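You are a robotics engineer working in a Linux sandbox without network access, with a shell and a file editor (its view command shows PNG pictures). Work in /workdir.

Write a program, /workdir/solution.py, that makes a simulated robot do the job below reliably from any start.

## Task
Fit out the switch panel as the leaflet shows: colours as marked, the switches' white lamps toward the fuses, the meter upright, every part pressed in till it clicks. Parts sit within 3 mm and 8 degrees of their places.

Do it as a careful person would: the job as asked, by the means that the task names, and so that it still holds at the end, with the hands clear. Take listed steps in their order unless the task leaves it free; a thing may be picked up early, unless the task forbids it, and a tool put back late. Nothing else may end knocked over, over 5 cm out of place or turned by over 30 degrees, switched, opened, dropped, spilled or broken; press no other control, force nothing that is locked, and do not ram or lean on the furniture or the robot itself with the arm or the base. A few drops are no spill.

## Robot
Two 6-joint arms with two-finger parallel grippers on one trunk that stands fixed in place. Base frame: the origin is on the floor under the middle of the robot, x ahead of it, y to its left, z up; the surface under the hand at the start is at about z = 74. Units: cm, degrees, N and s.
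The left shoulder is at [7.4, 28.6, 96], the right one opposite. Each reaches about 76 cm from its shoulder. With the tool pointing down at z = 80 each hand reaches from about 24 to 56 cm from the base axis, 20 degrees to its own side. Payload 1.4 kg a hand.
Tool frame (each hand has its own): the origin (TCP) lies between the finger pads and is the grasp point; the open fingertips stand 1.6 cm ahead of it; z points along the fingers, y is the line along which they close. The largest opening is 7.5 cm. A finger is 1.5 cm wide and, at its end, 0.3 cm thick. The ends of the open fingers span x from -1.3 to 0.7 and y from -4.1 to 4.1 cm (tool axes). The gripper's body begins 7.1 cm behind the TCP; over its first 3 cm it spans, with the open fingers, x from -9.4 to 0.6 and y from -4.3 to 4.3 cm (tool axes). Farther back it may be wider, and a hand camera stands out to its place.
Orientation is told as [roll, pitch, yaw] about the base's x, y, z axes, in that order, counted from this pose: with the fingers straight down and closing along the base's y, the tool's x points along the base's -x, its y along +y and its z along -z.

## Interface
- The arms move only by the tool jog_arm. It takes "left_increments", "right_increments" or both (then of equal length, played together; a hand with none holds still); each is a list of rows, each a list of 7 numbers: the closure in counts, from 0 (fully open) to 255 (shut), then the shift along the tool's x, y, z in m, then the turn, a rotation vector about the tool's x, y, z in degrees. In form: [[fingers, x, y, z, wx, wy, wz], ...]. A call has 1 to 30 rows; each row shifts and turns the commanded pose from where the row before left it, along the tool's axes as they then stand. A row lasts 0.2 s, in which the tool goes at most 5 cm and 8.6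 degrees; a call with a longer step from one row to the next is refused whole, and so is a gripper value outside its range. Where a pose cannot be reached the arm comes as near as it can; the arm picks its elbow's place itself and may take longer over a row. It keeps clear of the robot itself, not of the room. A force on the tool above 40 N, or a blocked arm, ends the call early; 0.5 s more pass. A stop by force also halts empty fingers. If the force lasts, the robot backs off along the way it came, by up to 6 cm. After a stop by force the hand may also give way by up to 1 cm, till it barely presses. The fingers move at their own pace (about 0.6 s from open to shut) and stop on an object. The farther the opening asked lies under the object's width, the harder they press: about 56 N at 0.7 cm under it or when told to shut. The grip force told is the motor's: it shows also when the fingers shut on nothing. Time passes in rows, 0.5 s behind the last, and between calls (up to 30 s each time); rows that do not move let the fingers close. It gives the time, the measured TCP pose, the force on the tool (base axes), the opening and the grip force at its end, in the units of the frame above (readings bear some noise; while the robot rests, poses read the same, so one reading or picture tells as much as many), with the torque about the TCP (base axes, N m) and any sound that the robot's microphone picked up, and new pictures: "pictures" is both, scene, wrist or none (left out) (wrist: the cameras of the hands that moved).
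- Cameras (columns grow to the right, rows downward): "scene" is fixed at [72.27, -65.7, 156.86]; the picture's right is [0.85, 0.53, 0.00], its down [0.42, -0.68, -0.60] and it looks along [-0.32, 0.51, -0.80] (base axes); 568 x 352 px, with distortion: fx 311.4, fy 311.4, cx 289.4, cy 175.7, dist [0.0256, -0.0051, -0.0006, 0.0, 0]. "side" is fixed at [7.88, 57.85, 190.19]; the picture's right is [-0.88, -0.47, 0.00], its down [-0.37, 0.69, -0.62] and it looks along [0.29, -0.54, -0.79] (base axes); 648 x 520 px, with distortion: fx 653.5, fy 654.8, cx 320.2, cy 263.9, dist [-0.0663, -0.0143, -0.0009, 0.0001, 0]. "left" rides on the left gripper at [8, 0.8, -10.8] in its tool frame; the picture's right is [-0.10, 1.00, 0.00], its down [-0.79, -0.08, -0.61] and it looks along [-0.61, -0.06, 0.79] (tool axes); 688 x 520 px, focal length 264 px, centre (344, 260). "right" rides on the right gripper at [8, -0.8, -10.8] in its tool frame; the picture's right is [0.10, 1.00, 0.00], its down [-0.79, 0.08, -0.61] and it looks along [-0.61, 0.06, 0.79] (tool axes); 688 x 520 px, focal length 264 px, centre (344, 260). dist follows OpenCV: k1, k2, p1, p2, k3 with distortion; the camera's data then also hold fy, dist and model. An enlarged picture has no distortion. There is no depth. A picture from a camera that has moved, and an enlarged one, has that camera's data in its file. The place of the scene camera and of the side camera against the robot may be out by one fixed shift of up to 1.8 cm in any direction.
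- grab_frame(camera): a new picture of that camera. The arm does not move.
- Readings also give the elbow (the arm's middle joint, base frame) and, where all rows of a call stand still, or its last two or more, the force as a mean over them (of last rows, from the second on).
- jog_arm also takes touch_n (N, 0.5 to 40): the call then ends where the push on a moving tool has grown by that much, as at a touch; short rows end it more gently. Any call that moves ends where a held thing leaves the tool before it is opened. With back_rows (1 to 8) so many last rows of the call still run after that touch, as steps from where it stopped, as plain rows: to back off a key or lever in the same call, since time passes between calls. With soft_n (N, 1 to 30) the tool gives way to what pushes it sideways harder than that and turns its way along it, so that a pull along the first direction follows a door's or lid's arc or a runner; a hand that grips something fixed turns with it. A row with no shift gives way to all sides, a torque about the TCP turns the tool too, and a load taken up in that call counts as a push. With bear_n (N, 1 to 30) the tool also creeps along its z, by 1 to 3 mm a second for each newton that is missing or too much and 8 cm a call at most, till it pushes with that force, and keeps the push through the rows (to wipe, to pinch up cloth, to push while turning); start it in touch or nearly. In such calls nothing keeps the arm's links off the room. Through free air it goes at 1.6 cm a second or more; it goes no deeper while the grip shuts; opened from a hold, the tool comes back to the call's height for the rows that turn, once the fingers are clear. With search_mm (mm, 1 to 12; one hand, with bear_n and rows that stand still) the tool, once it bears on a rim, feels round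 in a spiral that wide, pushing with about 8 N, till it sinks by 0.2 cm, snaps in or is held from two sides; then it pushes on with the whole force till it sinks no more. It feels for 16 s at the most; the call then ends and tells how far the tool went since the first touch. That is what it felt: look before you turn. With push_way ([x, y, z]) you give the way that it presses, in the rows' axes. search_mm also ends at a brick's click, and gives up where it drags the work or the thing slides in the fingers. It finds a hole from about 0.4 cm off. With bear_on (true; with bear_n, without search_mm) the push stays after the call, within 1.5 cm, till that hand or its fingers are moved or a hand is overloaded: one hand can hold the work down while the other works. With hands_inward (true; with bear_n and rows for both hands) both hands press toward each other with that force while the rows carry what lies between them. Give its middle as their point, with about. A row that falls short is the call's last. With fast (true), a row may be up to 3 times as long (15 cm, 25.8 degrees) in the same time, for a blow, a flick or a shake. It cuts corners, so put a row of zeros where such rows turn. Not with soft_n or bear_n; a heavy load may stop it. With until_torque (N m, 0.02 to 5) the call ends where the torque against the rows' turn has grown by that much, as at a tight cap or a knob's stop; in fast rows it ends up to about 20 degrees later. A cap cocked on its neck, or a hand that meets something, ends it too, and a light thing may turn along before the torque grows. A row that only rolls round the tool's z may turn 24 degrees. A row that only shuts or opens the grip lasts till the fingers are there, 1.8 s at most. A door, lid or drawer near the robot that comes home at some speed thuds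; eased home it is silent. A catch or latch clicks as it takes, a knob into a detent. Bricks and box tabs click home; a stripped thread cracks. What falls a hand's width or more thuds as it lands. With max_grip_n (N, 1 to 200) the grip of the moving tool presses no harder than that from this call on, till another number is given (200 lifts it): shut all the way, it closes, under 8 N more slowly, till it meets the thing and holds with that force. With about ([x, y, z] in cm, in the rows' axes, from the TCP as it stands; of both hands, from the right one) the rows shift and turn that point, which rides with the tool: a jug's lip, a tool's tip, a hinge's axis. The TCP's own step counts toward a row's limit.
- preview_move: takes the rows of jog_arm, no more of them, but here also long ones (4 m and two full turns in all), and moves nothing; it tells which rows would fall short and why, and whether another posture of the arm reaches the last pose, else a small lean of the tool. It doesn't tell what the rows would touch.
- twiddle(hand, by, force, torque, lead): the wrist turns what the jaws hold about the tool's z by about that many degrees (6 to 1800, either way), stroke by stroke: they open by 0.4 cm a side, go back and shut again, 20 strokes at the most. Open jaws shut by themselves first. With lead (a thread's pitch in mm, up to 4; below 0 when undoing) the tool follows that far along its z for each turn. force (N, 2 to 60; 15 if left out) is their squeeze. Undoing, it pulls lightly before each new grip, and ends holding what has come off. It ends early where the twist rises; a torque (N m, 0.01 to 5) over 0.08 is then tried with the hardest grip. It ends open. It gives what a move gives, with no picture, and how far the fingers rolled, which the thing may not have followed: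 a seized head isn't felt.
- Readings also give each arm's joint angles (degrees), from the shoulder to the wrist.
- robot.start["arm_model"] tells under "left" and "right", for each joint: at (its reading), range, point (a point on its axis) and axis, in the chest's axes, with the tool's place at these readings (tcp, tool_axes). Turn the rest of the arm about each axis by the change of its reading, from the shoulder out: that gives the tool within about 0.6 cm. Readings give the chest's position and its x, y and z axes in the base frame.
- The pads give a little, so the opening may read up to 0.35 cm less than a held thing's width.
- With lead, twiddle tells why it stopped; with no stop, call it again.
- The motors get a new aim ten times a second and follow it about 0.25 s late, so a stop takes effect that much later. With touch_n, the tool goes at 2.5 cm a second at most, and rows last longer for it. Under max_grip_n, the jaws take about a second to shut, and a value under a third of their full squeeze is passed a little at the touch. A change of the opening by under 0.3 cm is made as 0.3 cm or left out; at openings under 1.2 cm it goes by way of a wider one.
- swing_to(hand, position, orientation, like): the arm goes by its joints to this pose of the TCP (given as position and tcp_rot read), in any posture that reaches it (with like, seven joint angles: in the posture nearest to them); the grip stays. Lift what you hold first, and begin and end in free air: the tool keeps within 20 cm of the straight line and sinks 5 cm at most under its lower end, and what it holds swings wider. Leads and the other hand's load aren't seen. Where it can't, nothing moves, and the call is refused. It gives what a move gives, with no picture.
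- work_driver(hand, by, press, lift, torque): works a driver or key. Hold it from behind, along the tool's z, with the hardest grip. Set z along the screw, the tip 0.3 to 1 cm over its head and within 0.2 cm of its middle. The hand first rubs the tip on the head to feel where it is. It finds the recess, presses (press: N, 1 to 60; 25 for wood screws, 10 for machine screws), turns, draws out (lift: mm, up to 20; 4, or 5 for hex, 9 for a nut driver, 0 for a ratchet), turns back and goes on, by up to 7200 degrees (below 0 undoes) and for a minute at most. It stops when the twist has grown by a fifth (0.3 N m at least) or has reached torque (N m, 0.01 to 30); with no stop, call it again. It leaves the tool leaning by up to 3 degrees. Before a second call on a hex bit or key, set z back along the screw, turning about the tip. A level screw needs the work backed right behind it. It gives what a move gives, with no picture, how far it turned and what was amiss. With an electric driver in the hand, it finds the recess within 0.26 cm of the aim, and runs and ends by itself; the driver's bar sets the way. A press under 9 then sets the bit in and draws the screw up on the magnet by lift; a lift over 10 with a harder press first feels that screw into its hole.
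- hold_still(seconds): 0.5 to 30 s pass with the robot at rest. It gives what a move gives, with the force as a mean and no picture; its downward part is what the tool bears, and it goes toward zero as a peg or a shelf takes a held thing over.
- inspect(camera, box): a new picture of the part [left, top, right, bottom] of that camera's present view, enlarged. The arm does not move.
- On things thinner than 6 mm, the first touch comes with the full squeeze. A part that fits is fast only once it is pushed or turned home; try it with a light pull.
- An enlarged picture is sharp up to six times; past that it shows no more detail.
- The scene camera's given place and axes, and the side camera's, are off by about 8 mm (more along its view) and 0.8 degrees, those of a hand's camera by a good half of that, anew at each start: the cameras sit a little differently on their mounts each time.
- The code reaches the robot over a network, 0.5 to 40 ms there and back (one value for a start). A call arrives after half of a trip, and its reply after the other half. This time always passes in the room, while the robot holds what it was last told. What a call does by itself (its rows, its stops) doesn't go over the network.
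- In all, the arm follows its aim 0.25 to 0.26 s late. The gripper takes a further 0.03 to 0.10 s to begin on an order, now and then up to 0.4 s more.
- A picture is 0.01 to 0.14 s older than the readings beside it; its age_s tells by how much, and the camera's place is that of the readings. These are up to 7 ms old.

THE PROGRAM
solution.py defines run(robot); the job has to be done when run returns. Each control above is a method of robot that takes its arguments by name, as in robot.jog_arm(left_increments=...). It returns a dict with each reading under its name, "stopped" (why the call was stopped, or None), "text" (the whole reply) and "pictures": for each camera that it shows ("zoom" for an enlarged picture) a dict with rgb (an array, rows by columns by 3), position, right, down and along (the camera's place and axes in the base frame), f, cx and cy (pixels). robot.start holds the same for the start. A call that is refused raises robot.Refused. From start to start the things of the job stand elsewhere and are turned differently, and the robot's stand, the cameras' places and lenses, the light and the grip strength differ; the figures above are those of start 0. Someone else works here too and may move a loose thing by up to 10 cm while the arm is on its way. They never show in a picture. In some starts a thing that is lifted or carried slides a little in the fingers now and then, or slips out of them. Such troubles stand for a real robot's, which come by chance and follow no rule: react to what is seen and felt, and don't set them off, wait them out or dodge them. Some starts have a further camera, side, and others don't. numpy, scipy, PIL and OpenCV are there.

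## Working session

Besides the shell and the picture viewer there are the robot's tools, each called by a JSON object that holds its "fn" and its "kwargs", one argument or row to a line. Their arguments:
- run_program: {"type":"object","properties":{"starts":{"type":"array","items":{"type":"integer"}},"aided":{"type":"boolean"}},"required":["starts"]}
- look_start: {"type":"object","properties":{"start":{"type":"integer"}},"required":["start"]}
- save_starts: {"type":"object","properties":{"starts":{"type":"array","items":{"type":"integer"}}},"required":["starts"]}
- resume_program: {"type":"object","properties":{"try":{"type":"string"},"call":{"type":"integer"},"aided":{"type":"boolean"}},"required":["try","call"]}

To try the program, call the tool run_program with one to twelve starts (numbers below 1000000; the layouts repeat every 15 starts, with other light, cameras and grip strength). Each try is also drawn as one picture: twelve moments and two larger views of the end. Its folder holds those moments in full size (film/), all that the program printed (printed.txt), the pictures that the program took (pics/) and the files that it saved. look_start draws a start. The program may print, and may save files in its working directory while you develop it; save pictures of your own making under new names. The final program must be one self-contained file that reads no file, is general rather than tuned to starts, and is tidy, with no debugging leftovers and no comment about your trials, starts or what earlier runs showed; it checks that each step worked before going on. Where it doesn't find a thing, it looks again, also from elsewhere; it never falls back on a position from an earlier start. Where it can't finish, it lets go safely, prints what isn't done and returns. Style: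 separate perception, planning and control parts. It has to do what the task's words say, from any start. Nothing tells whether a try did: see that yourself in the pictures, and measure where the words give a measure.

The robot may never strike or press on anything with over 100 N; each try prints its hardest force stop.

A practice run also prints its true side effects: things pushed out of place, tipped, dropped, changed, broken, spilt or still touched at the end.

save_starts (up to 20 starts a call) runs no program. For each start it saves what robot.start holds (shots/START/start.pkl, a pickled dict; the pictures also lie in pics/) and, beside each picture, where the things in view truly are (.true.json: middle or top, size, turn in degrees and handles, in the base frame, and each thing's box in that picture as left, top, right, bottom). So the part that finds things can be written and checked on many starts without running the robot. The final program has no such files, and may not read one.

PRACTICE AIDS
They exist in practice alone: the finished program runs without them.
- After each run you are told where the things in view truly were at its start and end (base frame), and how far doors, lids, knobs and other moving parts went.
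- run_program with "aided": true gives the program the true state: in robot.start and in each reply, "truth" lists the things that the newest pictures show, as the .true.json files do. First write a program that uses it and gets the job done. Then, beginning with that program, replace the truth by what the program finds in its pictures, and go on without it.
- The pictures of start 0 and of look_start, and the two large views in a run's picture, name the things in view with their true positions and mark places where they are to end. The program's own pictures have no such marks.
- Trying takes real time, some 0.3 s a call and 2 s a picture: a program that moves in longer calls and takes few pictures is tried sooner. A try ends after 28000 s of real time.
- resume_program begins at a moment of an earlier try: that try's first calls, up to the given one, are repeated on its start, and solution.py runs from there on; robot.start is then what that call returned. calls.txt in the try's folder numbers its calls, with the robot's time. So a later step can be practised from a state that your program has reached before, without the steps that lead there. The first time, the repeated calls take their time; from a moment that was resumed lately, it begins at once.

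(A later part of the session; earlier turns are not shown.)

```bash
cd /workdir && cat src/g2_grasps.py src/g3_transfers.py
```

```text
# =============================================================================================
# Planning: grasps
# =============================================================================================

PAD = Prism("black", [[0.6, -0.3], [0.6, 1.58], [-0.48, 1.58], [-1.87, -0.3]], 0, 1).planes[:4]
PAD_DOUBT = np.array([0.25, 0.25, 0.45, 0.25])      # how far beyond each edge it may catch a flange
JAW_ROOM = 0.6          # how far each finger stands off a part before it is gripped
HELD = turn(EX, -3) @ shift(-0.75 * EZ)     # a part's pose in its hole by the time it is let go
DROP = shift(0.35 * EZ)                     # the room left under a tipped part, for the lower finger


def profile(kind, axis):
    """Cells that cover the part as seen along an axis, and where it begins and ends at each."""
    shape = kind.shape
    lines = [[0.0] if along else np.linspace(low, high, 2 * int(max((high - low) / 0.13, 12)) + 1)[1::2]
             for along, low, high in zip(axis, shape.low, shape.high)]
    cells = np.array(list(itertools.product(*lines)))
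    low, high = (side * 1e4 * (1 - np.min([ray_entry(solid.planes, side * 1e4 * axis, cells)
                                           for solid in kind.solids], axis=0)) for side in (-1, 1))
    area = np.prod([line[1] - line[0] for line in lines if len(line) > 1])
    inside = np.isfinite(low)
    return cells[inside], low[inside], high[inside], area


def pinches(kind, axis):
    """For each way of turning the hand about the axis: tool poses on the part, widths and flaws."""
    cells, low, high, area = profile(kind, axis)
    lines = [[0.0] if along else np.linspace(first - 0.3, last + 0.3, 15)
             for along, first, last in zip(axis, kind.shape.low, kind.shape.high)]
    tips = np.array(list(itertools.product(*lines)))
    for side, angle in itertools.product((1, -1), np.arange(0, 360, 6 if kind.shape.radius > 2.7 else 3)):
        R = rot(angle * axis) @ align(EY, side * axis)
        normals = R[:, ::2] @ PAD[:, :2].T
        edges = tips @ normals - PAD[:, :2] @ TIP[::2] - PAD[:, 3]
        outside = (cells @ normals).T[:, None].astype(np.float32) - edges.T[..., None].astype(np.float32)
        width = np.where(np.all(outside < PAD_DOUBT[:, None, None], axis=0), high - low, 0).max(axis=1)
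        touched = (outside.max(axis=0) < -0.06) & (high - low > width[:, None] - 0.03)
        count = touched.sum(axis=1)
        good = count * area > 0.1
        touched, count = touched[good], count[good, None]
        middle = touched @ (cells + np.outer(low + high, axis) / 2) / count
        poses = pose(R, tips[good] + np.outer(middle @ axis, axis) - R @ TIP)
        flaws = (1.5 * ramp(np.sqrt(count[:, 0] * area), 0.9, 0.3)
                 + 0.1 * np.linalg.norm(middle - kind.shape.centre, axis=1))
        for stretch in np.unique(np.round(middle[:, 0] / 5)):
            chosen = np.round(middle[:, 0] / 5) == stretch
            yield poses[chosen], width[good][chosen], flaws[chosen]


class Grasps:
    """The useful grasps of a kind of part: the tool's pose on it, the width, the opening, a cost.

    They take it from any rest to a steady one or into the panel; or else they serve for tipping it over.
    """

    known = {}

    def __init__(self, kind, tipping):
        goals = list(DROP @ np.concatenate(kind.tipped)) if tipping else kind.steady
        plugged = [shift(PANEL_HEIGHT * EZ) @ kind.mouth @ HELD, shift(-0.25 * EZ) @ HELD]
        floors = np.array([T[2] for T in goals + kind.rests + plugged])
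        ends = [*range(len(goals))] + [-1] * (not tipping)
        pairs = [(len(goals) + i, j) for i in range(len(kind.rests)) for j in ends]
        rows = []
        for axis in kind.jaws:
            opening = (kind.shape.high - kind.shape.low) @ axis + 2 * JAW_ROOM
            balls = hand_balls(opening)
            for poses, widths, flaws in pinches(kind, axis):
                placed = carried(poses, balls)
                heights = placed[..., :3] @ floors[:, :3].T + floors[:, 3] - placed[..., 3:]
                heights[:, np.linalg.norm(balls[:, :3] - TIP, axis=1) > 6, -1] = np.inf
                heights = heights.min(axis=1)
                costs = np.where(heights > 0.02, cramped(heights), np.inf)
                costs[:, -1] += costs[:, -2]
                totals = np.array([flaws + costs[:, i] + costs[:, j] for i, j in pairs])
                for k in set(totals.argmin(axis=1)[np.isfinite(totals.min(axis=1))]):
                    rows.append((poses[k], widths[k], opening, flaws[k]))
        self.poses, self.widths, self.openings, self.costs = map(np.array, zip(*rows))

    @classmethod
    def of(cls, kind, tipping=False):
        key = kind.shape.vertices.tobytes(), tipping
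        if key not in cls.known:
            cls.known[key] = cls(kind, tipping)
        return cls.known[key]


def cramped(gap):
    """The cost of leaving only this gap."""
    return np.maximum(0.4 - gap, 0) + 4 * np.maximum(-gap, 0)


class AskewGrasps:
    """Like Grasps, but at random angles to a part as it lies: enough to fetch it from a bad place."""

    def __init__(self, kind, start, usable):
        random = np.random.default_rng(0)
        inside = random.uniform(kind.shape.low, kind.shape.high, (1200, 3))
        speck = np.prod(kind.shape.high - kind.shape.low) / len(inside)
        filled = np.any([depth_in(solid.planes, inside) > 0 for solid in kind.solids], axis=0)
        inside = apply(start, inside[filled])
        cant = np.interp(np.ptp(inside[:, 2]), [0.5, 2.4], [3, 18])
        yaws, cants, leans = random.uniform([0, -cant, -54], [360, cant, 38], (60000, 3)).T
        tools = (shift(random.choice(inside, len(yaws))) @ turn(EZ, yaws) @ turn(EX, cants) @ turn(EY, -leans)
                 @ pose(TOOL_DOWN) @ shift(0.6 * EZ - TIP))
        across = np.abs(tools[:, :3, 1] @ start[:3, :3])
        spans = (kind.shape.high - kind.shape.low)[across.argmax(axis=1)]
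        skews = np.degrees(np.arccos(across.max(axis=1))) / (50 if kind.flat else 38)
        kept = np.nonzero((spans < 5.5) & (skews < 1) & usable(tools))[0][:4000]
        tools, spans, skews = tools[kept], spans[kept], skews[kept]

        def between(grown):
            local = apply(inv(tools), inside)
            covered = (local[..., ::2] @ PAD[:3, :2].T + PAD[:3, 3]).max(axis=-1) < grown
            return (covered, np.where(covered, local[..., 1], 9).min(axis=1),
                    np.where(covered, local[..., 1], -9).max(axis=1))

        _, low, high = between(0.4)
        openings = np.clip(high - low + 2 * JAW_ROOM, 0, WIDEST)
        tools = tools @ shift(np.outer(low + high, EY) / 2)
        lowest = carried(tools, hand_balls(openings)) @ [0, 0, 1, -1] - foot_of(kind, start)
        tools = shift(np.outer(np.maximum(0.08 - lowest.min(axis=-1), 0), EZ)) @ tools
        covered, low, high = between(-0.08)
        areas = covered.sum(axis=1) * speck / spans
        middles = covered @ inside / np.maximum(covered.sum(axis=1), 1)[:, None]
        offs = np.linalg.norm((middles - apply(start, kind.shape.centre))[:, :2], axis=1) / kind.shape.radius
        costs = 1.5 * ramp(np.sqrt(areas), 0.9, 0.3) + 2 * skews ** 2 + 1.5 * offs
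        good = (areas > 0.15) & (high - low > 0.75 * spans) & (high - low < openings - JAW_ROOM)
        self.poses, self.widths = inv(start) @ tools[good], spans[good]
        self.openings, self.costs = openings[good], costs[good]
# =============================================================================================
# Planning: from where a part lies to its place, by way of the table where one grasp won't do
# =============================================================================================

CARRY_COST = 0.8        # that of one more carry, however easy
COVER_SLANT = 7         # degrees by which the cover may lean on its way in, to be within reach
SIGNS = np.array([[1, 1], [1, -1], [-1, 1], [-1, -1]])


class Scene:
    """What is known of the bench: the panel, the parts in it and beside it, and the other things."""

    def __init__(self):
        self.panel = None
        self.loose = {}         # kind: pose
        self.fitted = {}        # kind: pose in the panel's frame
        self.lost = {}          # kind: the place where it was last
        self.others = {}        # shape: pose
        self.surveyed = False

    def bodies(self, without=None):
        """The obstacles. Till the survey is done, all the bench counts, and more of it far out."""
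        if not self.surveyed:
            far = 66 if self.panel is None else self.panel[0, 3] + 14
            return [Body.box([20, -90, 0], [99, 90, TABLE + 6]),
                    Body.box([far, -90, 0], [99, 90, TABLE + 29])]
        return self.known_bodies(without)

    def furniture(self, shapes):
        poses = {PANEL: self.panel, **self.others}
        return [Body(poses[shape], solid.planes, solid.vertices)
                for shape in shapes if shape in poses for solid in shape.solids]

    def part_bodies(self, without=None):
        parts = {**self.loose, **{kind: self.panel @ T for kind, T in self.fitted.items()}}
        return [Body(T, kind.hull, kind.corners) for kind, T in parts.items() if kind is not without]

    def known_bodies(self, without=None):
        return self.furniture({PANEL, LEAFLET, WOODEN_BLOCK} - {without}) + self.part_bodies(without)

    def blinds(self, without=None):
        return [body.planes for body in self.known_bodies(without)]

    def part_blinds(self):
        return [body.planes for body in self.part_bodies()]

    def print_blinds(self):
        """The leaflet, and the coloured marks on the panel: they are not to be taken for parts."""
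        return ([body.planes for body in self.furniture([LEAFLET])]
                + [moved_planes(self.panel, prism.planes) for prism in PANEL.prisms if prism.colour in TINTS])

    def without(self, kinds):
        """The scene with these loose parts gone."""
        other = copy.copy(self)
        other.loose = {kind: T for kind, T in self.loose.items() if kind not in kinds}
        return other

    def tops(self):
        """The level tops, besides the table, on which a part may lie: height and body."""
        things = [(PANEL, self.panel)] + [item for item in self.others.items() if item[0] is WOODEN_BLOCK]
        return [(T[2, 3] + solid.top, moved_planes(T, solid.planes))
                for shape, T in things for solid in shape.solids]

    def by_turn_of(self, kind):
        """The scene as it will be when the parts before this one are in the panel."""
        earlier = PARTS[:PARTS.index(kind)]
        later = self.without(earlier)
        later.fitted = {other: other.seat for other in earlier}
        return later


class Transfer:
    """One carry: the hand, its pose on the part, and the part's pose before and after.

    Its purpose is to "fit" the part, to "turn" it over or round, or only to "fetch" it nearer.
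    Its cost counts the risks of the whole way beyond those from the best place on the table.
    """

    def __init__(self, purpose, hand, grasps, number, start, goal, cost):
        self.purpose, self.hand, self.start, self.goal, self.cost = purpose, hand, start, goal, cost
        self.grasp = grasps.poses[number]
        self.width, self.opening = grasps.widths[number], grasps.openings[number]


def tilt_of(tool):
    return angle_between(tool[..., :3, 2], -EZ)


def tool_costs(chain, bodies, tools, openings, margin=2.0, least=0.01):
    """The cost of having the tool at each pose with each of its openings; inf if impossible."""
    room, costs = Room(chain, bodies, WIDEST), np.full(len(tools), np.inf)
    q = chain.joints_for(tools)
    spare = joint_margin(q)
    reached = np.nonzero(spare > margin)[0]
    for chunk in np.array_split(reached, len(reached) // 300 + 1) if len(reached) else ():
        hand = carried(tools[chunk], hand_balls(openings[chunk]).reshape(len(chunk), -1, 4))
        height = height_of(hand)
        gap = np.minimum(gap_to(bodies, hand, far=0.8), room.arm_gap(chain.frames(q[chunk])) - 1)
        posture = (ramp(spare[chunk], 25, 2) + 1.5 * ramp(spare[chunk], 9, 1) ** 2
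                   + 0.5 * (tilt_of(tools[chunk]) / 45) ** 2)
        crowding = cramped(np.minimum(height, gap)) + 2.5 * ramp(gap, 0.8, 0) ** 2
        costs[chunk] = np.where(np.minimum(height, gap) > least, crowding + posture, np.inf)
    return costs


def hold_costs(chain, bodies, grasps, poses, **options):
    """For each pose of the part and each grasp, the cost of holding it so."""
    balls = carried(grasps.poses, hand_balls(grasps.openings))
    costs = np.full((len(poses), len(balls)), np.inf)
    place, grasp = np.nonzero([(balls[..., :3] @ T[2, :3] + T[2, 3] - balls[..., 3]).min(axis=1) > TABLE - 0.2
                               for T in poses])
    costs[place, grasp] = tool_costs(chain, bodies, poses[place] @ grasps.poses[grasp],
                                     np.c_[grasps.openings, grasps.widths][grasp], **options)
    return costs


def blind_costs(chain, bodies, tools, point):
    """The cost of the camera not seeing a point from these poses of the tool."""
    eyes = apply(tools, chain.mount[:3, 3])
    return 1.5 * np.any([ray_entry(body.planes, point, eyes) < 1 for body in bodies], axis=0)


def doubt_costs(chain, kind, doubts, grasps):
    """The cost of having the tool at these poses on a part, for being like tries that failed."""
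    costs = np.zeros(len(grasps))
    for hand, grasp in doubts:
        if hand == chain.hand:
            traces = np.einsum("gij,tij->gt", grasps[:, :3, :3], (kind.turns @ grasp)[:, :3, :3])
            costs += 1.2 * ramp(traces.max(axis=1), 2.7, 2.95)
    return costs


def pick_costs(chain, bodies, kind, grasps, poses, margin=2.0):
    """For each pose of the part and each grasp, the cost of picking it up so."""
    costs = hold_costs(chain, bodies, grasps, poses, margin=margin) + grasps.costs
    for row, T in zip(costs, poses):
        possible, middle = np.isfinite(row), apply(T, kind.shape.centre)
        row[possible] += blind_costs(chain, bodies, T @ grasps.poses[possible], middle + 0.2 * EZ)
    return costs


def insertion_costs(chain, bodies, kind, grasps, mouth):
    """For each grasp, the cost of putting the part into its place with it."""
    def costs(poses, **options):
        return hold_costs(chain, bodies, grasps, mouth @ np.array(poses), **options)

    plain = costs([shift(1.5 * EZ), HELD], margin=5).sum(axis=0)
    if kind.over:
        slanted = [shift(height * EZ) @ turn(EX, COVER_SLANT) for height in (1.5, -0.6)]
        plain = np.minimum(plain, costs(slanted, margin=5).sum(axis=0) + 0.5)
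    tilted = np.sort(costs([Entry(kind, signs).swept for signs in SIGNS]), axis=0)[:2]
    eye_heights = apply(grasps.poses, chain.mount[:3, 3])[:, 2]
    off_centre = np.abs(apply(grasps.poses, TIP)[:, 0])
    return (plain + np.minimum(tilted, 6).mean(axis=0) + 2 * ramp(eye_heights, 1, -3)
            + 2.5 * ramp(off_centre, 2.5, 8))


def free_spots(chains, bodies, radius):
    """Places to set a part down: one before each arm, and one between them."""
    feet = [chain.base[:3, 3] for chain in chains]
    offsets = np.array(list(itertools.product(range(-9, 17), range(-14, 15), [0])), float)
    spots = []
    for foot in [*feet, np.mean(feet, axis=0)]:
        places = np.array([foot[0] + 31, 0.9 * foot[1], TABLE]) + offsets
        space = gap_to(bodies, np.c_[places + 0.4 * EZ, np.full(len(places), radius)][:, None])
        best = np.argmax(space - 0.2 * np.linalg.norm(offsets, axis=1) - 99 * (space < 1))
        if space[best] >= 1:
            spots.append(places[best])
    return spots


def at_free_spot(chains, scene, kind):
    middle = apply(scene.loose[kind], kind.shape.centre)
    return any(np.linalg.norm((spot - middle)[:2]) < 4
               for spot in free_spots(chains, scene.bodies(without=kind), kind.shape.radius + 1))


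def next_transfer(chains, scene, kind, doubts=(), staged=False):
    """The first carry of the cheapest way to the part's place, or None if there is no way.

    A part with a mark goes in only from an upright stand, where the mark was in plain sight.
    doubts are the hands, and their poses on the part, of earlier tries that failed. A staged way
    leads by a free spot on the table in any case.
    """
    grasps, bodies, mouth = Grasps.of(kind), scene.bodies(without=kind), scene.panel @ kind.mouth
    starts = scene.loose[kind] @ kind.turns
    stages = np.array([shift(spot) @ turn(EZ, yaw) @ rest
                       for spot in free_spots(chains, bodies, kind.shape.radius)
                       for rest in kind.steady for yaw in range(0, 360, 18)]).reshape(-1, 4, 4)
    puts = np.concatenate([hold_costs(chain, bodies, grasps, stages) for chain in chains], axis=1)
    firsts = np.concatenate([pick_costs(chain, bodies, kind, grasps, starts) for chain in chains], axis=1)
    takes = np.r_[firsts, puts + np.tile(grasps.costs, len(chains))] + CARRY_COST
    takes += np.concatenate([doubt_costs(chain, kind, doubts, grasps.poses) for chain in chains])
    direct = takes + np.concatenate([insertion_costs(chain, bodies, kind, grasps, mouth) for chain in chains])
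    if kind.marked:
        direct[np.r_[starts, stages][:, 2, 2] < 0.9] = np.inf
    if staged:
        direct[:len(starts)] = np.inf
    remaining = direct[len(starts):].min(axis=1)
    for _ in range(3):
        onward = puts + remaining[:, None]
        totals = np.minimum(direct, takes + onward.min(axis=0, initial=np.inf))
        remaining = totals[len(starts):].min(axis=1)
    start, way = np.unravel_index(totals[:len(starts)].argmin(), firsts.shape)
    if not np.isfinite(totals[start, way]):
        return None
    final = direct[start, way] == totals[start, way]
    arm, number = divmod(way, len(grasps.poses))
    return Transfer("fit" if final else "turn", chains[arm].hand, grasps, number, starts[start],
                    mouth if final else stages[onward[:, way].argmin()],
                    totals[start, way] - remaining.min(initial=totals[start, way]))


def tipping_transfer(chains, scene, kind, doubts=()):
    """A carry that lets the part go at a tilt, so that it falls on to a better rest; or None."""
    starts, bodies = scene.loose[kind] @ kind.turns, scene.bodies(without=kind)
    rank = np.argmax([(starts[:, 2, :3] @ rest[2, :3]).max() for rest in kind.rests])
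    spots, transfers = free_spots(chains, bodies, kind.shape.radius + 1), []
    for number, poses in enumerate(kind.tipped[:rank] if spots else ()):
        grasps = Grasps.of(kind, tipping=True)
        goals = np.array([shift(spot) @ turn(EZ, yaw) @ DROP @ T
                          for spot in spots for T in poses for yaw in range(0, 360, 18)])
        for chain in chains:
            picks = pick_costs(chain, bodies, kind, grasps, starts)
            picks += doubt_costs(chain, kind, doubts, grasps.poses)
            puts = hold_costs(chain, bodies, grasps, goals, margin=6)
            totals = picks.min(axis=0) + puts.min(axis=0) + CARRY_COST * min(number, 1)
            k = totals.argmin()
            transfers.append(Transfer("turn", chain.hand, grasps, k, starts[picks[:, k].argmin()],
                                      goals[puts[:, k].argmin()], totals[k] + CARRY_COST))
    return cheapest(transfers)


def fetching_transfer(chains, scene, kind, doubts=()):
    """A carry that only brings the part to a free spot, or None."""
    start, bodies = scene.loose[kind], scene.bodies(without=kind)
    foot = np.r_[apply(start, kind.shape.centre)[:2], foot_of(kind, start)]
    goals = np.array([shift(spot) @ turn(EZ, yaw) @ shift(-foot) @ start for yaw in range(0, 360, 20)
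                      for spot in free_spots(chains, bodies, kind.shape.radius + 1)
                      if np.linalg.norm(spot - foot) > 4]).reshape(-1, 4, 4)
    transfers = []
    for chain in chains if len(goals) else ():
        grasps = AskewGrasps(kind, start, lambda tools: joint_margin(chain.joints_for(tools)) > 1)
        costs = (pick_costs(chain, bodies, kind, grasps, start[None], margin=1)[0]
                 + doubt_costs(chain, kind, doubts, grasps.poses))
        for k in np.argsort(costs)[:5]:
            openings = np.full(len(goals), grasps.openings[k])
            totals = costs[k] + tool_costs(chain, bodies, goals @ grasps.poses[k], openings)
            transfers.append(Transfer("fetch", chain.hand, grasps, k, start, goals[totals.argmin()],
                                      totals.min() + 3 * CARRY_COST))
    return cheapest(transfers)


def cost_of(move):
    return move.cost if move else np.inf


def cheapest(moves):
    return min((move for move in moves if np.isfinite(cost_of(move))), key=cost_of, default=None)


class Grip:
    """A part in a hand: its pose in the tool's frame, and the opening that lets it go."""

    def __init__(self, kind, T, width, opening):
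        self.kind, self.pose, self.width, self.opening = kind, T, width, opening

    def tools(self, part_poses):
        return part_poses @ inv(self.pose)

    def costs(self, chain, bodies, part_poses):
        """The cost of holding the part at each of these poses; a slight brush is allowed for."""
        openings = np.tile([self.width, self.opening], (len(part_poses), 1))
        return tool_costs(chain, bodies, self.tools(part_poses), openings, margin=1, least=-0.2)


def resting_goal(chains, chain, scene, grip, wanted=None):
    """Where to set down a part as it now sits in the hand: as wanted if that can be done."""
    kind, bodies = grip.kind, scene.bodies()
    spots = free_spots(chains, bodies, kind.shape.radius)
    goals = np.array([shift(spot) @ turn(EZ, yaw) @ rest
                      for rest in kind.rests for spot in spots for yaw in range(0, 360, 18)])
    costs = 3.0 + np.repeat(3 * (np.arange(len(kind.rests)) >= len(kind.steady)), len(spots) * 20)
    if wanted is not None:
        rest = settled(kind, wanted)[2, :3]
        costs += angle_between(rest, wanted[2, :3]) / 6 - (goals[:, 2, :3] @ rest > 0.99)
        goals, costs = np.r_[[wanted], goals], np.r_[0, costs]
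    tips = np.array([0, 6, -6, 14, -14, 25, -25])
    tools = grip.tools(goals)
    goals = np.concatenate([tools @ about(TIP, turn(EY, tip)) @ grip.pose for tip in tips])
    shut, opened = (height_of(carried(grip.tools(goals), hand_balls(gap)))
                    for gap in (grip.width, grip.opening))
    goals = shift(np.outer(-np.min([foot_of(kind, goals) - TABLE, shut, opened + 0.15], axis=0), EZ)) @ goals
    drops = foot_of(kind, goals) - TABLE
    costs = np.add.outer(np.abs(tips) / 6, costs).ravel() + 4 * drops + grip.costs(chain, bodies, goals)
    return goals[np.argmin(costs)] if np.isfinite(costs.min(initial=np.inf)) else None


class Entry:
    """A way into a hole or over the rail, in the frame of its mouth.

    The part is tilted so that one corner leads; that corner is set down inside the hole and swept
    into the hole's own corner, and there the part is righted and lowered.
    """

    def __init__(self, kind, signs, slant=np.eye(4), depth=0.75):
        way = np.r_[signs, 0.0]
        lead = np.array([0.5, 0.2] if kind.over else [0.22, 0.22])
        slopes = np.minimum(np.degrees(lead / kind.plug), 9) * signs
        self.tilt = about(way * [*kind.plug / 2, 0], pose(rot([-slopes[1], slopes[0], 0])))
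        self.way = -way if kind.over else way
        self.first = shift(-self.way * [*np.minimum(kind.plug / 2, 0.3), 0]) @ self.tilt
        self.swept = shift(0.15 * self.way - (lead[0] + 0.03) * EZ) @ self.tilt
        self.slant, self.last = slant, slant @ shift(-depth * EZ)


def entries(chain, bodies, grip, mouth):
    """The possible ways in for a part as it sits in the hand, the easiest first."""
    kind = grip.kind
    slants = [np.eye(4)] + [turn(axis, angle) for axis in (EX, EY) for angle in (-3, 3)]
    slants += [turn(EX, COVER_SLANT)] * kind.over
    ends = list(itertools.product(slants, (0.75, 0.6, 0.45)))
    costs = grip.costs(chain, bodies, np.array([mouth @ slant @ shift(-depth * EZ) for slant, depth in ends]))
    costs += [0.3 * (slant is not slants[0]) + 0.75 - depth for slant, depth in ends]
    ways = [Entry(kind, signs, *ends[np.argmin(costs)]) for signs in SIGNS]
    costs = costs.min() + grip.costs(chain, bodies, np.array([mouth @ way.swept for way in ways]))
    return [ways[k] for k in np.argsort(costs) if np.isfinite(costs[k])]
```

```bash
cd /workdir && cat src/j_handling.py src/i_looking.py
```

```text
# =============================================================================================
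# The job: handling a part
# =============================================================================================


class Handler:
    """Picks parts up, sets them down, drags them, puts them in and presses them home."""

    def __init__(self, lookout):
        self.lookout, self.scene = lookout, lookout.scene
        self.arms, self.chains = lookout.arms, lookout.chains

    def hover(self, arm, tool, height):
        """Brings the tool to stand this high over a pose."""
        q = arm.chain.joints_for(tool)
        if joint_margin(q) < 0:
            raise Setback("a pose is out of reach")
        self.lookout.go(arm, self.lookout.room(arm).raised(q, height))
        arm.reset_aim()

    def lift(self, arm, height):
        arm.slide_to(arm.chain.tool(self.lookout.room(arm).raised(arm.q, height)), pace=0.7)

    def sight_part(self, arm, kind, expected, again=False):
        """The pose of a loose part as the hand over it sees it. A second look need not be clear."""
        view = arm.look_at(apply(expected, kind.corners), 14).with_blinds(self.scene.blinds(without=kind))
        finding = track(kind, expected, view)
        if not finding.sure and kind.marked and expected[2, 2] < 0.9:
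            reversed_finding = track(kind, expected @ turn(EZ, 180), view)
            reversed_finding.pose = reversed_finding.pose @ turn(EZ, 180)
            finding = best_of([finding, reversed_finding])
        if finding.sure:
            T = finding.pose
            return about(apply(T, kind.shape.centre), pose(align(T[:3, :3] @ expected[2, :3], EZ))) @ T
        absent = finding.support < -0.4 and finding.share < 0.4
        doubtful = finding.support < 0.1 or finding.share < 0.5
        if finding.in_sight > 0.15 and (absent if again else doubtful):
            raise Setback(f"the {kind.name} is not where it was")
        return expected

    def glimpse_panel(self, arm, kind):
        """The panel's pose as the hand over a part's place sees it; None if it is not made out."""
        scene = self.scene
        blinds = scene.part_blinds()
        if arm.grip:
            blinds.append(moved_planes(arm.tool @ arm.grip.pose, arm.grip.kind.hull))
        around = apply(scene.panel @ kind.mouth, corners([-7, -5, 0], [7, 5, 0]))
        for look in (lambda: arm.look_at(around), arm.look):
            panel = near_panel(scene.panel, look().with_blinds(blinds))
            if panel is not None:
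                scene.panel = levelled(panel)
                return panel
        return None

    def sight_panel(self, arm, kind):
        """Like glimpse_panel, but where that fails the hand leaves to seek the panel."""
        panel = self.glimpse_panel(arm, kind)
        if panel is None:
            self.lookout.seek_panel()
        return panel

    def pick(self, arm, kind, transfer):
        """Takes a part from the bench and lifts it."""
        part, grasp, fingers = transfer.start, transfer.grasp, hand_balls(transfer.opening)
        clearance = height_of(carried(part @ grasp, fingers)) + TABLE - foot_of(kind, part)
        height = np.ptp(apply(part, kind.corners)[:, 2]) + 0.9 - clearance
        above = np.clip(0.15 - clearance, 0, 0.15) * EZ
        arm.set_opening(transfer.opening)
        self.hover(arm, part @ grasp, height)
        part = self.sight_part(arm, kind, part)
        if np.linalg.norm((apply(part @ grasp, TIP) - apply(arm.tool, TIP))[:2]) > 0.25:
            arm.slide_to(shift(height * EZ) @ part @ grasp)
        for _ in range(2):
            arm.reach(shift(above) @ part @ grasp)
            part = self.sight_part(arm, kind, part, again=True)
            miss = np.linalg.norm(apply(part @ grasp, TIP) + above - apply(arm.tool, TIP))
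            if miss < 0.18:
                break
        if miss > 0.5:
            raise Setback(f"the fingers do not get round the {kind.name}")
        if kind.flat:
            arm.slide_to(shift(-np.clip(clearance, 0, 0.3) * EZ) @ part @ grasp, -1.0 * EZ)
        in_hand = inv(arm.tool) @ part
        arm.grip = Grip(kind, in_hand, transfer.width, transfer.opening)
        arm.set_opening(0, max_grip_n=kind.squeeze)
        if transfer.purpose != "fetch" and arm.opening > transfer.width + 0.3:
            arm.grip = None
            arm.set_opening(transfer.opening)
            raise Setback(f"the jaws have caught the {kind.name} by an edge")
        arm.grip.pose = pinched(kind, in_hand, grasp, square=arm.opening < transfer.width + 0.1)
        self.scene.lost[kind] = apply(self.scene.loose.pop(kind), kind.shape.centre)
        self.lift(arm, 3)
        self.check_grip(arm)

    def check_grip(self, arm):
        """Makes sure that the hand has the part, and finds how it sits there."""
        grip, tool = arm.grip, arm.tool
        if arm.opening < 0.5 * grip.width - 0.1:
            self.scene.lost[grip.kind], arm.grip = apply(tool, TIP) * [1, 1, 0] + (TABLE + 0.6) * EZ, None
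            raise Setback(f"the {grip.kind.name} is not in the hand")
        view = arm.look_at(apply(tool @ grip.pose, grip.kind.corners), 14)
        finding = held_finding(grip.kind, tool @ grip.pose, view, tool)
        if finding.sure:
            grip.pose = inv(tool) @ finding.pose

    def release(self, arm):
        """Eases off, lets the part go and lifts the hand. Gives the part's pose."""
        part, opening = arm.tool @ arm.grip.pose, max(arm.grip.opening, arm.opening + 2 * JAW_ROOM)
        height = apply(part, arm.grip.kind.corners)[:, 2].max() + 1 - apply(arm.tool, TIP)[2]
        arm.glide([(arm.aim_for(arm.tool), 3)], shake=0, rest=1)
        arm.grip = None
        arm.set_opening(opening)
        if abs(arm.tool[2, 1]) > 0.6:       # one finger is under the part
            arm.slide_to(arm.tool @ shift(-2.5 * EZ))
        self.lift(arm, max(height, 1.5))
        return part

    def put_down(self, arm, goal=None):
        """Sets the held part down on the table, in this pose if that can be done."""
        grip = arm.grip
        for _ in range(3):
            goal = resting_goal(self.chains, arm.chain, self.scene, grip, goal)
            if goal is None:
                raise Setback(f"there is no place for the {grip.kind.name}")
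            x, y, height = (arm.tool - grip.tools(goal))[:3, 3]
            if np.hypot(x, y) < 0.8 and height < 3:
                break
            self.hover(arm, grip.tools(goal), 1.2)
            self.check_grip(arm)
        arm.slide_to(grip.tools(goal), -1.5 * EZ, apply(goal, grip.kind.shape.centre))
        self.scene.loose[grip.kind] = settled(grip.kind, self.release(arm))

    def free_hand(self, arm):
        """After a setback: lifts the hand clear, and sets down what it still holds."""
        if arm is self.lookout.active:
            self.lift(arm, 2.5)
        if arm.grip:
            self.check_grip(arm)
            self.put_down(arm)

    def insert(self, arm):
        """Starts the held part into its place, and leaves it standing there."""
        scene, grip, kind = self.scene, arm.grip, arm.grip.kind

        def way_in(panel, attempt):
            ways = entries(arm.chain, scene.bodies(), grip, panel @ kind.mouth)
            if not ways:
                raise Setback(f"the {kind.name} sits badly in the hand")
            return ways[attempt % len(ways)]

        for attempt in range(4):
            tool = grip.tools(scene.panel @ kind.mouth @ way_in(scene.panel, attempt).slant)
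            eye_height = (tool @ arm.chain.mount)[2, 3] - scene.panel[2, 3]
            self.hover(arm, tool, max(2.2 if kind.over else 1.0, 4.5 - eye_height))
            self.check_grip(arm)
            panel = self.sight_panel(arm, kind)
            if panel is None:
                continue
            depth = self.enter(arm, panel @ kind.mouth, way_in(panel, attempt))
            if depth > 0.35:
                self.release(arm)
                scene.fitted[kind] = kind.mouth @ shift(-depth * EZ)
                return
            self.lift(arm, 1.0)
        raise Setback(f"the {kind.name} does not find its way in")

    def enter(self, arm, mouth, way):
        """Tries a way in with a light push, and tells how deep the part got."""
        grip, point = arm.grip, mouth[:3, 3]

        def aim(T, force):
            return arm.aim_for(grip.tools(mouth @ T), -force * EZ, point)

        def part(force):
            return inv(mouth) @ arm.pushing_tool(-force * EZ, point) @ grip.pose

        arm.reach(grip.tools(mouth @ shift(0.3 * EZ) @ way.first))
        arm.glide([(aim(shift(-0.15 * EZ) @ way.first, 1), 8), (aim(way.swept, 2), 12)], rest=8)
        place = (part(2) @ inv(way.tilt))[:3, 3] * [1, 1, 0] + 0.03 * way.way
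        arm.glide([(aim(shift(place) @ way.last, 2), 12)])
        for astray in (0.55, 0.4, 0.3) if grip.kind.flat else ():
            offset = self.rim_offset(arm)
            if offset is None:
                break
            if abs(offset[1]) > astray:
                return 0
            place -= offset
            arm.glide([(aim(shift(place) @ way.last, 1), 8)], rest=8)
        return -part(2)[2, 3]

    def rim_offset(self, arm):
        """How far off its slot's middle a held fuse is seen to stand; None if too little to matter."""
        grip = arm.grip
        panel = self.glimpse_panel(arm, grip.kind)
        if panel is None:
            return None
        x, y, _ = apply(inv(panel @ grip.kind.mouth) @ arm.tool, grip.pose[:3, 3])
        return np.array([x, y, 0]) if abs(x) > 0.085 or abs(y) > 0.18 else None

    def drag(self, kind, touch):
        """Drags a part over the table with the fingertips on its top."""
        arm, part = self.arms[touch.hand], self.scene.loose[kind]
        arm.set_opening(0, max_grip_n=10)
        self.hover(arm, shift(touch.point) @ touch.stance, 1.2)
        part = self.sight_part(arm, kind, part)
        point = top_of(kind, part)
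        arm.reach(shift(point + 0.3 * EZ) @ touch.stance)
        arm.slide_to(shift(point) @ touch.stance, -3 * EZ, point)
        path = point + np.linspace(0, touch.way, int(np.linalg.norm(touch.way) / 0.35) + 2)
        force = 1.5 * unit(touch.way) - 3 * EZ
        arm.glide([(arm.aim_for(shift(place) @ touch.stance, force, place), 1) for place in path], shake=0.3)
        gone = (arm.tool @ inv(touch.stance))[:3, 3] - point
        self.scene.loose[kind] = shift(gone * [1, 1, 0]) @ grounded(kind, part)
        self.lift(arm, 2.5)

    def press(self, kind):
        """Presses a part that stands in its place till it clicks, or with all the arm's strength."""
        scene = self.scene
        touch = pressing_touch(self.chains, scene, kind)
        if touch is None:
            raise Setback(f"there is no way to press the {kind.name}")
        arm = self.arms[touch.hand]
        arm.set_opening(touch.opening, max_grip_n=10)
        self.hover(arm, shift(touch.point) @ touch.stance, 1.0 + kind.bite)
        panel = self.sight_panel(arm, kind)
        if panel is None:
            raise Setback("the panel is not where it was")
        point = top_of(kind, panel @ scene.fitted[kind])
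        arm.reach(shift(point + (0 if kind.bite else 0.4) * EZ) @ touch.stance, tolerance=0.13, tries=7)
        try:
            if kind.bite:
                arm.set_opening(0, max_grip_n=60)
                if abs(arm.opening - np.ptp(kind.corners[:, 0])) > 0.5:
                    raise Setback(f"the jaws do not close on the {kind.name}")
                touch.stance = shift(-point) @ arm.tool
            arm.bear_down(touch, point, max(scene.fitted[kind][2, 3] - kind.seat[2, 3], 0))
        finally:
            if kind.bite:
                arm.set_opening(touch.opening)
        self.lift(arm, 2.5)
# =============================================================================================
# The job: going about and looking
# =============================================================================================

PARKED = {hand: np.array([SIDE[hand] * 35, -12, 88, 72, 0, 0]) for hand in HANDS}
BENCH = np.array([[x, y, TABLE + 0.3] for x in np.arange(24, 80, 1.5) for y in np.arange(-64, 48, 2.0)])
PANEL_SPOTS = np.array([[x, y, 0] for x in (-13.5, -8, 0, 8, 13.5) for y in (-6.8, 6.8)], float)


class Lookout:
    """Moves the arms through free air, one at a time, and keeps the scene up to date."""

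    def __init__(self, robot):
        self.arms = {}
        self.arms.update({hand: Arm(robot, hand, self.arms) for hand in HANDS})
        self.chains = [arm.chain for arm in self.arms.values()]
        self.scene = Scene()
        self.active = None

    def park(self):
        if self.active:
            self.go(self.active, PARKED[self.active.hand], settle=False)
            self.active = None

    def room(self, arm):
        load = apply(arm.grip.pose, arm.grip.kind.skin) if arm.grip else None
        return Room(arm.chain, self.scene.bodies(), arm.opening, load)

    def go(self, arm, q, settle=True):
        """Takes an arm to these joint angles, after the other has made room."""
        if self.active is not arm:
            self.park()
            self.active = arm
        route = self.room(arm).route(arm.aim + SAG, q) if joint_margin(q) >= 0 else None
        if route is None:
            raise Setback("there is no free way")
        arm.move(route, settle, step=2.5 if arm.grip else 3.8)

    def viewpoints(self, arm, points, distances, elevations, without=None):
        """Free joint angles from which the hand's camera shows these points, and the shares shown."""
        q = gazes(arm.chain, points.mean(axis=0), distances, elevations, range(0, 360, 30))
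        q = q[self.room(arm).gap(q) > 3]
        blinds = self.scene.blinds(without) if without else []
        shares = in_sight(arm.chain, q, points, blinds, arm.opening, arm.framing()).mean(axis=1)
        kept = shares >= max(0.88 * shares.max(initial=0), 0.4)
        return q[kept], shares[kept]

    def overlook(self, arm, x, y):
        """A wide view of the bench around a place, from high above and from the arm's side."""
        target = np.array([x, y, TABLE])
        way = heading(arm.chain.base[:3, 3] - target)
        q = gazes(arm.chain, target, (34, 40, 46), (50, 60, 70, 80), [way], [18])
        q = q[self.room(arm).gap(q) > 5]
        if not len(q):
            raise Setback("there is no viewpoint")
        eyes = apply(arm.chain.tool(q), arm.chain.mount[:3, 3])
        self.go(arm, q[np.argmin(np.abs(q[:, 5]) + 3 * np.linalg.norm(eyes - target - 42 * EZ, axis=1))])
        return arm.look()

    def stand_by(self):
        """Draws both arms in, and has each camera learn the bench's colour."""
        for arm in self.arms.values():
            arm.reset_aim()
            arm.move([PARKED[arm.hand]], settle=False)
        for arm in self.arms.values():
            arm.wood = wood_colour(self.overlook(arm, 45, SIDE[arm.hand] * 25).rgb)
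            self.sight_fingertips(arm)

    def seek_panel(self, within=0.0):
        """Finds the panel from high above; a known pose is kept if it holds within so many cm."""
        scene = self.scene
        first, second = HANDS if self.active is self.arms["left"] else HANDS[::-1]
        for y, hand in ((0, first), (0, second), (-25, "right"), (25, "left")):
            view = self.overlook(self.arms[hand], 50, y)
            seen = near_panel(scene.panel, view.with_blinds(scene.part_blinds())) if scene.surveyed else None
            if seen is None:
                fit = find_panel(panel_with(tuple(scene.fitted)), view)
                seen = fit and fit.pose
            if seen is not None:
                seen = levelled(seen)
                if not within or np.abs(apply(seen - scene.panel, PANEL_SPOTS)).max() > within:
                    scene.panel = seen
                return
        raise Setback("the panel is not to be seen")

    def sight_panel(self, arm, lost):
        guess = self.scene.panel
        for anew in (lost, True):
            if anew:
                fit = find_panel(PANEL, arm.look())
                guess = fit.pose if fit else guess
            view = arm.look_at(apply(guess, PANEL.vertices), 14)
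            fit = fit_shape(PANEL, guess, [view], [4, 4, 4, 3, 3, 3],
                            (1.5, 1, 0.7, 0.4, 0.25, 0.15, 0.08, 0.06))
            if fit.share > 0.6 and fit.count > 250:
                return Sighting(arm.chain, arm.q, fit)
        return None

    def sight_fingertips(self, arm):
        for side in {-1, 1} - {np.sign(tip[1]) for tip, _ in arm.chain.fingertips}:
            tip = np.array([0.6, side * (arm.opening / 2 + 0.185), 1.58])
            ray = find_fingertip(arm.look_at(apply(arm.tool, [tip])), arm.tool, tip)
            if ray is not None:
                arm.chain.fingertips.append((tip, ray))

    def calibrate_arms(self):
        """Has each arm view the panel from many sides; again if the sightings do not agree."""
        for _ in range(3):
            self.seek_panel()
            sightings = []
            for arm in self.arms.values():
                known, spots = [], apply(self.scene.panel, PANEL_SPOTS)
                choices, _ = self.viewpoints(arm, spots, (19, 26, 33), (42, 60, 78))
                for _ in range(14):
                    q = most_telling(arm.chain, known, choices)
                    choices = choices[np.abs(choices - q).max(axis=1) > 1]
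                    self.go(arm, q)
                    sighting = self.sight_panel(arm, lost=not known)
                    self.sight_fingertips(arm)
                    if sighting:
                        known.append(q)
                        sightings.append(sighting)
                        self.scene.panel = calibrate(sightings, self.scene.panel)
                    if len(known) == 10:
                        break
            if sum(sighting.miss(self.scene.panel) < 0.6 for sighting in sightings) >= 17:
                return
        raise Setback("the arms could not be calibrated")

    def survey_furniture(self):
        """Finds the leaflet and the wooden block."""
        scene, views = self.scene, []
        for places in (((62, 32), (62, 5), (62, -15), (66, -45)), ((45, -45), (40, -10), (40, 5), (42, 35))):
            views += [self.overlook(self.arms["left" if y > 0 else "right"], x, y) for x, y in places]
            leaflet = find_leaflet(views)
            if leaflet is not None:
                scene.others[LEAFLET] = leaflet
                wooden_block = find_wooden_block(views, scene.blinds(without=WOODEN_BLOCK))
                if wooden_block is not None:
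                    scene.others[WOODEN_BLOCK] = wooden_block
                    return
        if LEAFLET not in scene.others:
            raise Setback("the leaflet is not to be seen")

    def search_views(self, interest):
        """Wide views, one after another, each of the most that is still of interest on the bench."""
        blinds, choices = self.scene.blinds(), []
        for arm in self.arms.values():
            foot = arm.chain.base[:3, 3]
            targets = [(x, foot[1] + y, TABLE) for x in (32, 44, 56, 66) for y in range(-30, 31, 12)]
            q = np.concatenate([gazes(arm.chain, target, [34], (55, 75), range(0, 360, 45), [18])
                                for target in targets])
            q = q[self.room(arm).gap(q) > 4]
            q = q[::len(q) // 250 + 1]
            eyes = apply(arm.chain.tool(q), arm.chain.mount[:3, 3])
            sights = (in_sight(arm.chain, q, BENCH, blinds, arm.opening, arm.framing())
                      * ramp(np.linalg.norm(BENCH - eyes[:, None], axis=2), 60, 38))
            choices += zip([arm] * len(q), q, sights)
        while True:
            gains = [sight @ interest * (1.4 if arm is self.active else 1) for arm, _, sight in choices]
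            arm, q, sight = choices[np.argmax(gains)]
            interest = interest * 0.05 ** sight
            try:
                self.go(arm, q)
                yield arm, arm.look()
            except Setback as setback:
                print(f"A viewpoint is left out: {setback}")
                yield arm, None

    def seek(self, kinds, near=None, count=14):
        """Searches the bench for these parts, first around a place where they may be."""
        scene, examined, interest = self.scene, [], np.ones(len(BENCH))
        if near is not None:
            interest /= (1 + np.sum((BENCH - near)[:, :2] ** 2, axis=1) / 60) ** 2
        for arm, view in itertools.islice(self.search_views(interest), count):
            colours = {colour for kind in kinds if kind not in scene.loose for colour in kind.colours}
            blinds = scene.part_blinds() + scene.print_blinds()
            for colour, place, on_wood in find_blobs(view, colours, blinds) if view else ():
                missing = [kind for kind in kinds if kind not in scene.loose and colour in kind.colours]
                on_panel = ray_entry(scene.tops()[0][1], view.eye, place[None], 0.5)[0] < 1
                if (missing and np.linalg.norm(place - view.eye) < 58
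                        and (near is not None and colour != "black" if on_panel else on_wood)
                        and gap_to(scene.part_bodies(), np.r_[place, 0][None]) > 0.5
                        and sum(c == colour and np.linalg.norm(p - place) < 2 for c, p in examined) < 3):
                    examined.append((colour, place))
                    self.examine(arm, missing, place, 2)
            if all(kind in scene.loose for kind in kinds):
                return

    def examine(self, arm, kinds, place, slack):
        """Takes an enlarged picture of a place, and notes the part that lies there."""
        reach = 1.2 * max(kind.shape.radius for kind in kinds) + slack
        view = arm.look_at(place + corners([-reach, -reach, 0], [reach, reach, 1]) * [0.8, 0.8, 1])
        blinds = self.scene.blinds(without=kinds[0])
        finding = recognise(kinds, view.with_blinds(blinds), place, slack, self.scene.tops())
        if finding:
            self.scene.loose[finding.kind] = grounded(finding.kind, finding.pose)
        return finding

    def close_views(self, kind, points, elevations, count=3):
        """Gives a hand that sees these points: where it stands, and then from one new side after another."""
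        arm, choices = self.active, []
        if arm:
            framing = arm.framing().with_blinds(self.scene.blinds(without=kind))
            way = framing.eye - points.mean(axis=0)
            if (np.linalg.norm(way) < 25 and angle_between(way, EZ) < 72
                    and np.mean(framing.shows(points, 20, 0.2)) > 0.75):
                yield arm
        for arm in self.arms.values():
            q, shares = self.viewpoints(arm, points, (18, 26, 36), elevations, without=kind)
            ways = apply(arm.chain.tool(q), arm.chain.mount[:3, 3]) - points.mean(axis=0)
            costs = (np.abs(q - arm.q).max(axis=1) / 60 + np.linalg.norm(ways, axis=1) / 10 - 6 * shares
                     + 1.5 * (arm is not self.active))
            choices += zip(costs, [arm] * len(q), q, ways)
        for _ in range(count if choices else 0):
            _, arm, q, way = min(choices, key=lambda choice: choice[0])
            choices = [(cost + 3 * (angle_between(way, other) < 35), *rest, other)
                       for cost, *rest, other in choices]
            self.go(arm, q)
            yield arm

    def follow(self, arm, kind, expected):
        """The fit of a part that lies about as expected and in good sight, or None."""
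        view = arm.look_at(apply(expected, kind.corners), 14).with_blinds(self.scene.blinds())
        finding = best_of(track(kind, T, view) for T in either_way(kind, expected))
        return finding if finding.sure and finding.in_sight > 0.6 else None

    def measure(self, kind):
        """Finds out how a loose part lies, beginning where it is expected."""
        scene = self.scene
        expected = scene.loose.pop(kind, None)
        if expected is not None:
            scene.lost[kind] = apply(expected, kind.shape.centre)
        near = scene.lost.get(kind)
        if near is not None:
            around = near + corners([-2, -2, 0], [2, 2, 0.5])
            points = around if expected is None else apply(expected, kind.skin)
            upper = points[points[:, 2] > points[:, 2].mean()]
            count, slack = (3, 8) if kind.dark and near[2] > TABLE + 3 else (1, 3.5)
            for arm in self.close_views(kind, upper, (55, 70, 85), count):
                finding = None if expected is None else self.follow(arm, kind, expected)
                if (finding is None or finding.share < 0.8) and self.examine(arm, [kind], near, slack):
                    return
                if finding:
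                    scene.loose[kind] = grounded(kind, finding.pose)
                    return
        self.seek([kind], near)
        if kind not in scene.loose:
            raise Setback(f"the {kind.name} is not to be seen")

    def measure_fitted(self, kind):
        """Finds out how a part stands in its place; if it does not, it counts as loose or lost."""
        scene = self.scene
        place = scene.panel @ scene.fitted[kind]
        points, stuck = apply(place, kind.skin), []
        for arm in self.close_views(kind, points[points[:, 2] > points[:, 2].max() - 0.3], (40, 55)):
            reach = kind.shape.radius + 3
            view = arm.look_at(place[:3, 3] + corners([-reach, -reach, 0.8], [reach, reach, 2]))
            panel = near_panel(scene.panel, view.with_blinds(scene.part_blinds()))
            if panel is None:
                panel = near_panel(scene.panel, arm.look().with_blinds(scene.part_blinds()))
            if panel is None:
                raise Setback("the panel is not where it was")
            scene.panel, view = levelled(panel), view.with_blinds(scene.blinds(without=kind))
            finding = plugged_finding(kind, panel, view)
            if finding.sure and stands_in(kind, inv(panel) @ finding.pose):
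                scene.fitted[kind] = inv(panel) @ finding.pose
                return
            stuck += [finding, stuck_finding(kind, panel, view)]
        del scene.fitted[kind]
        scene.lost[kind] = apply(place, kind.shape.centre)
        finding = best_of(finding for finding in stuck if finding.sure)
        if finding:
            scene.loose[kind] = finding.pose
        raise Setback(f"the {kind.name} does not stand in its place")
```

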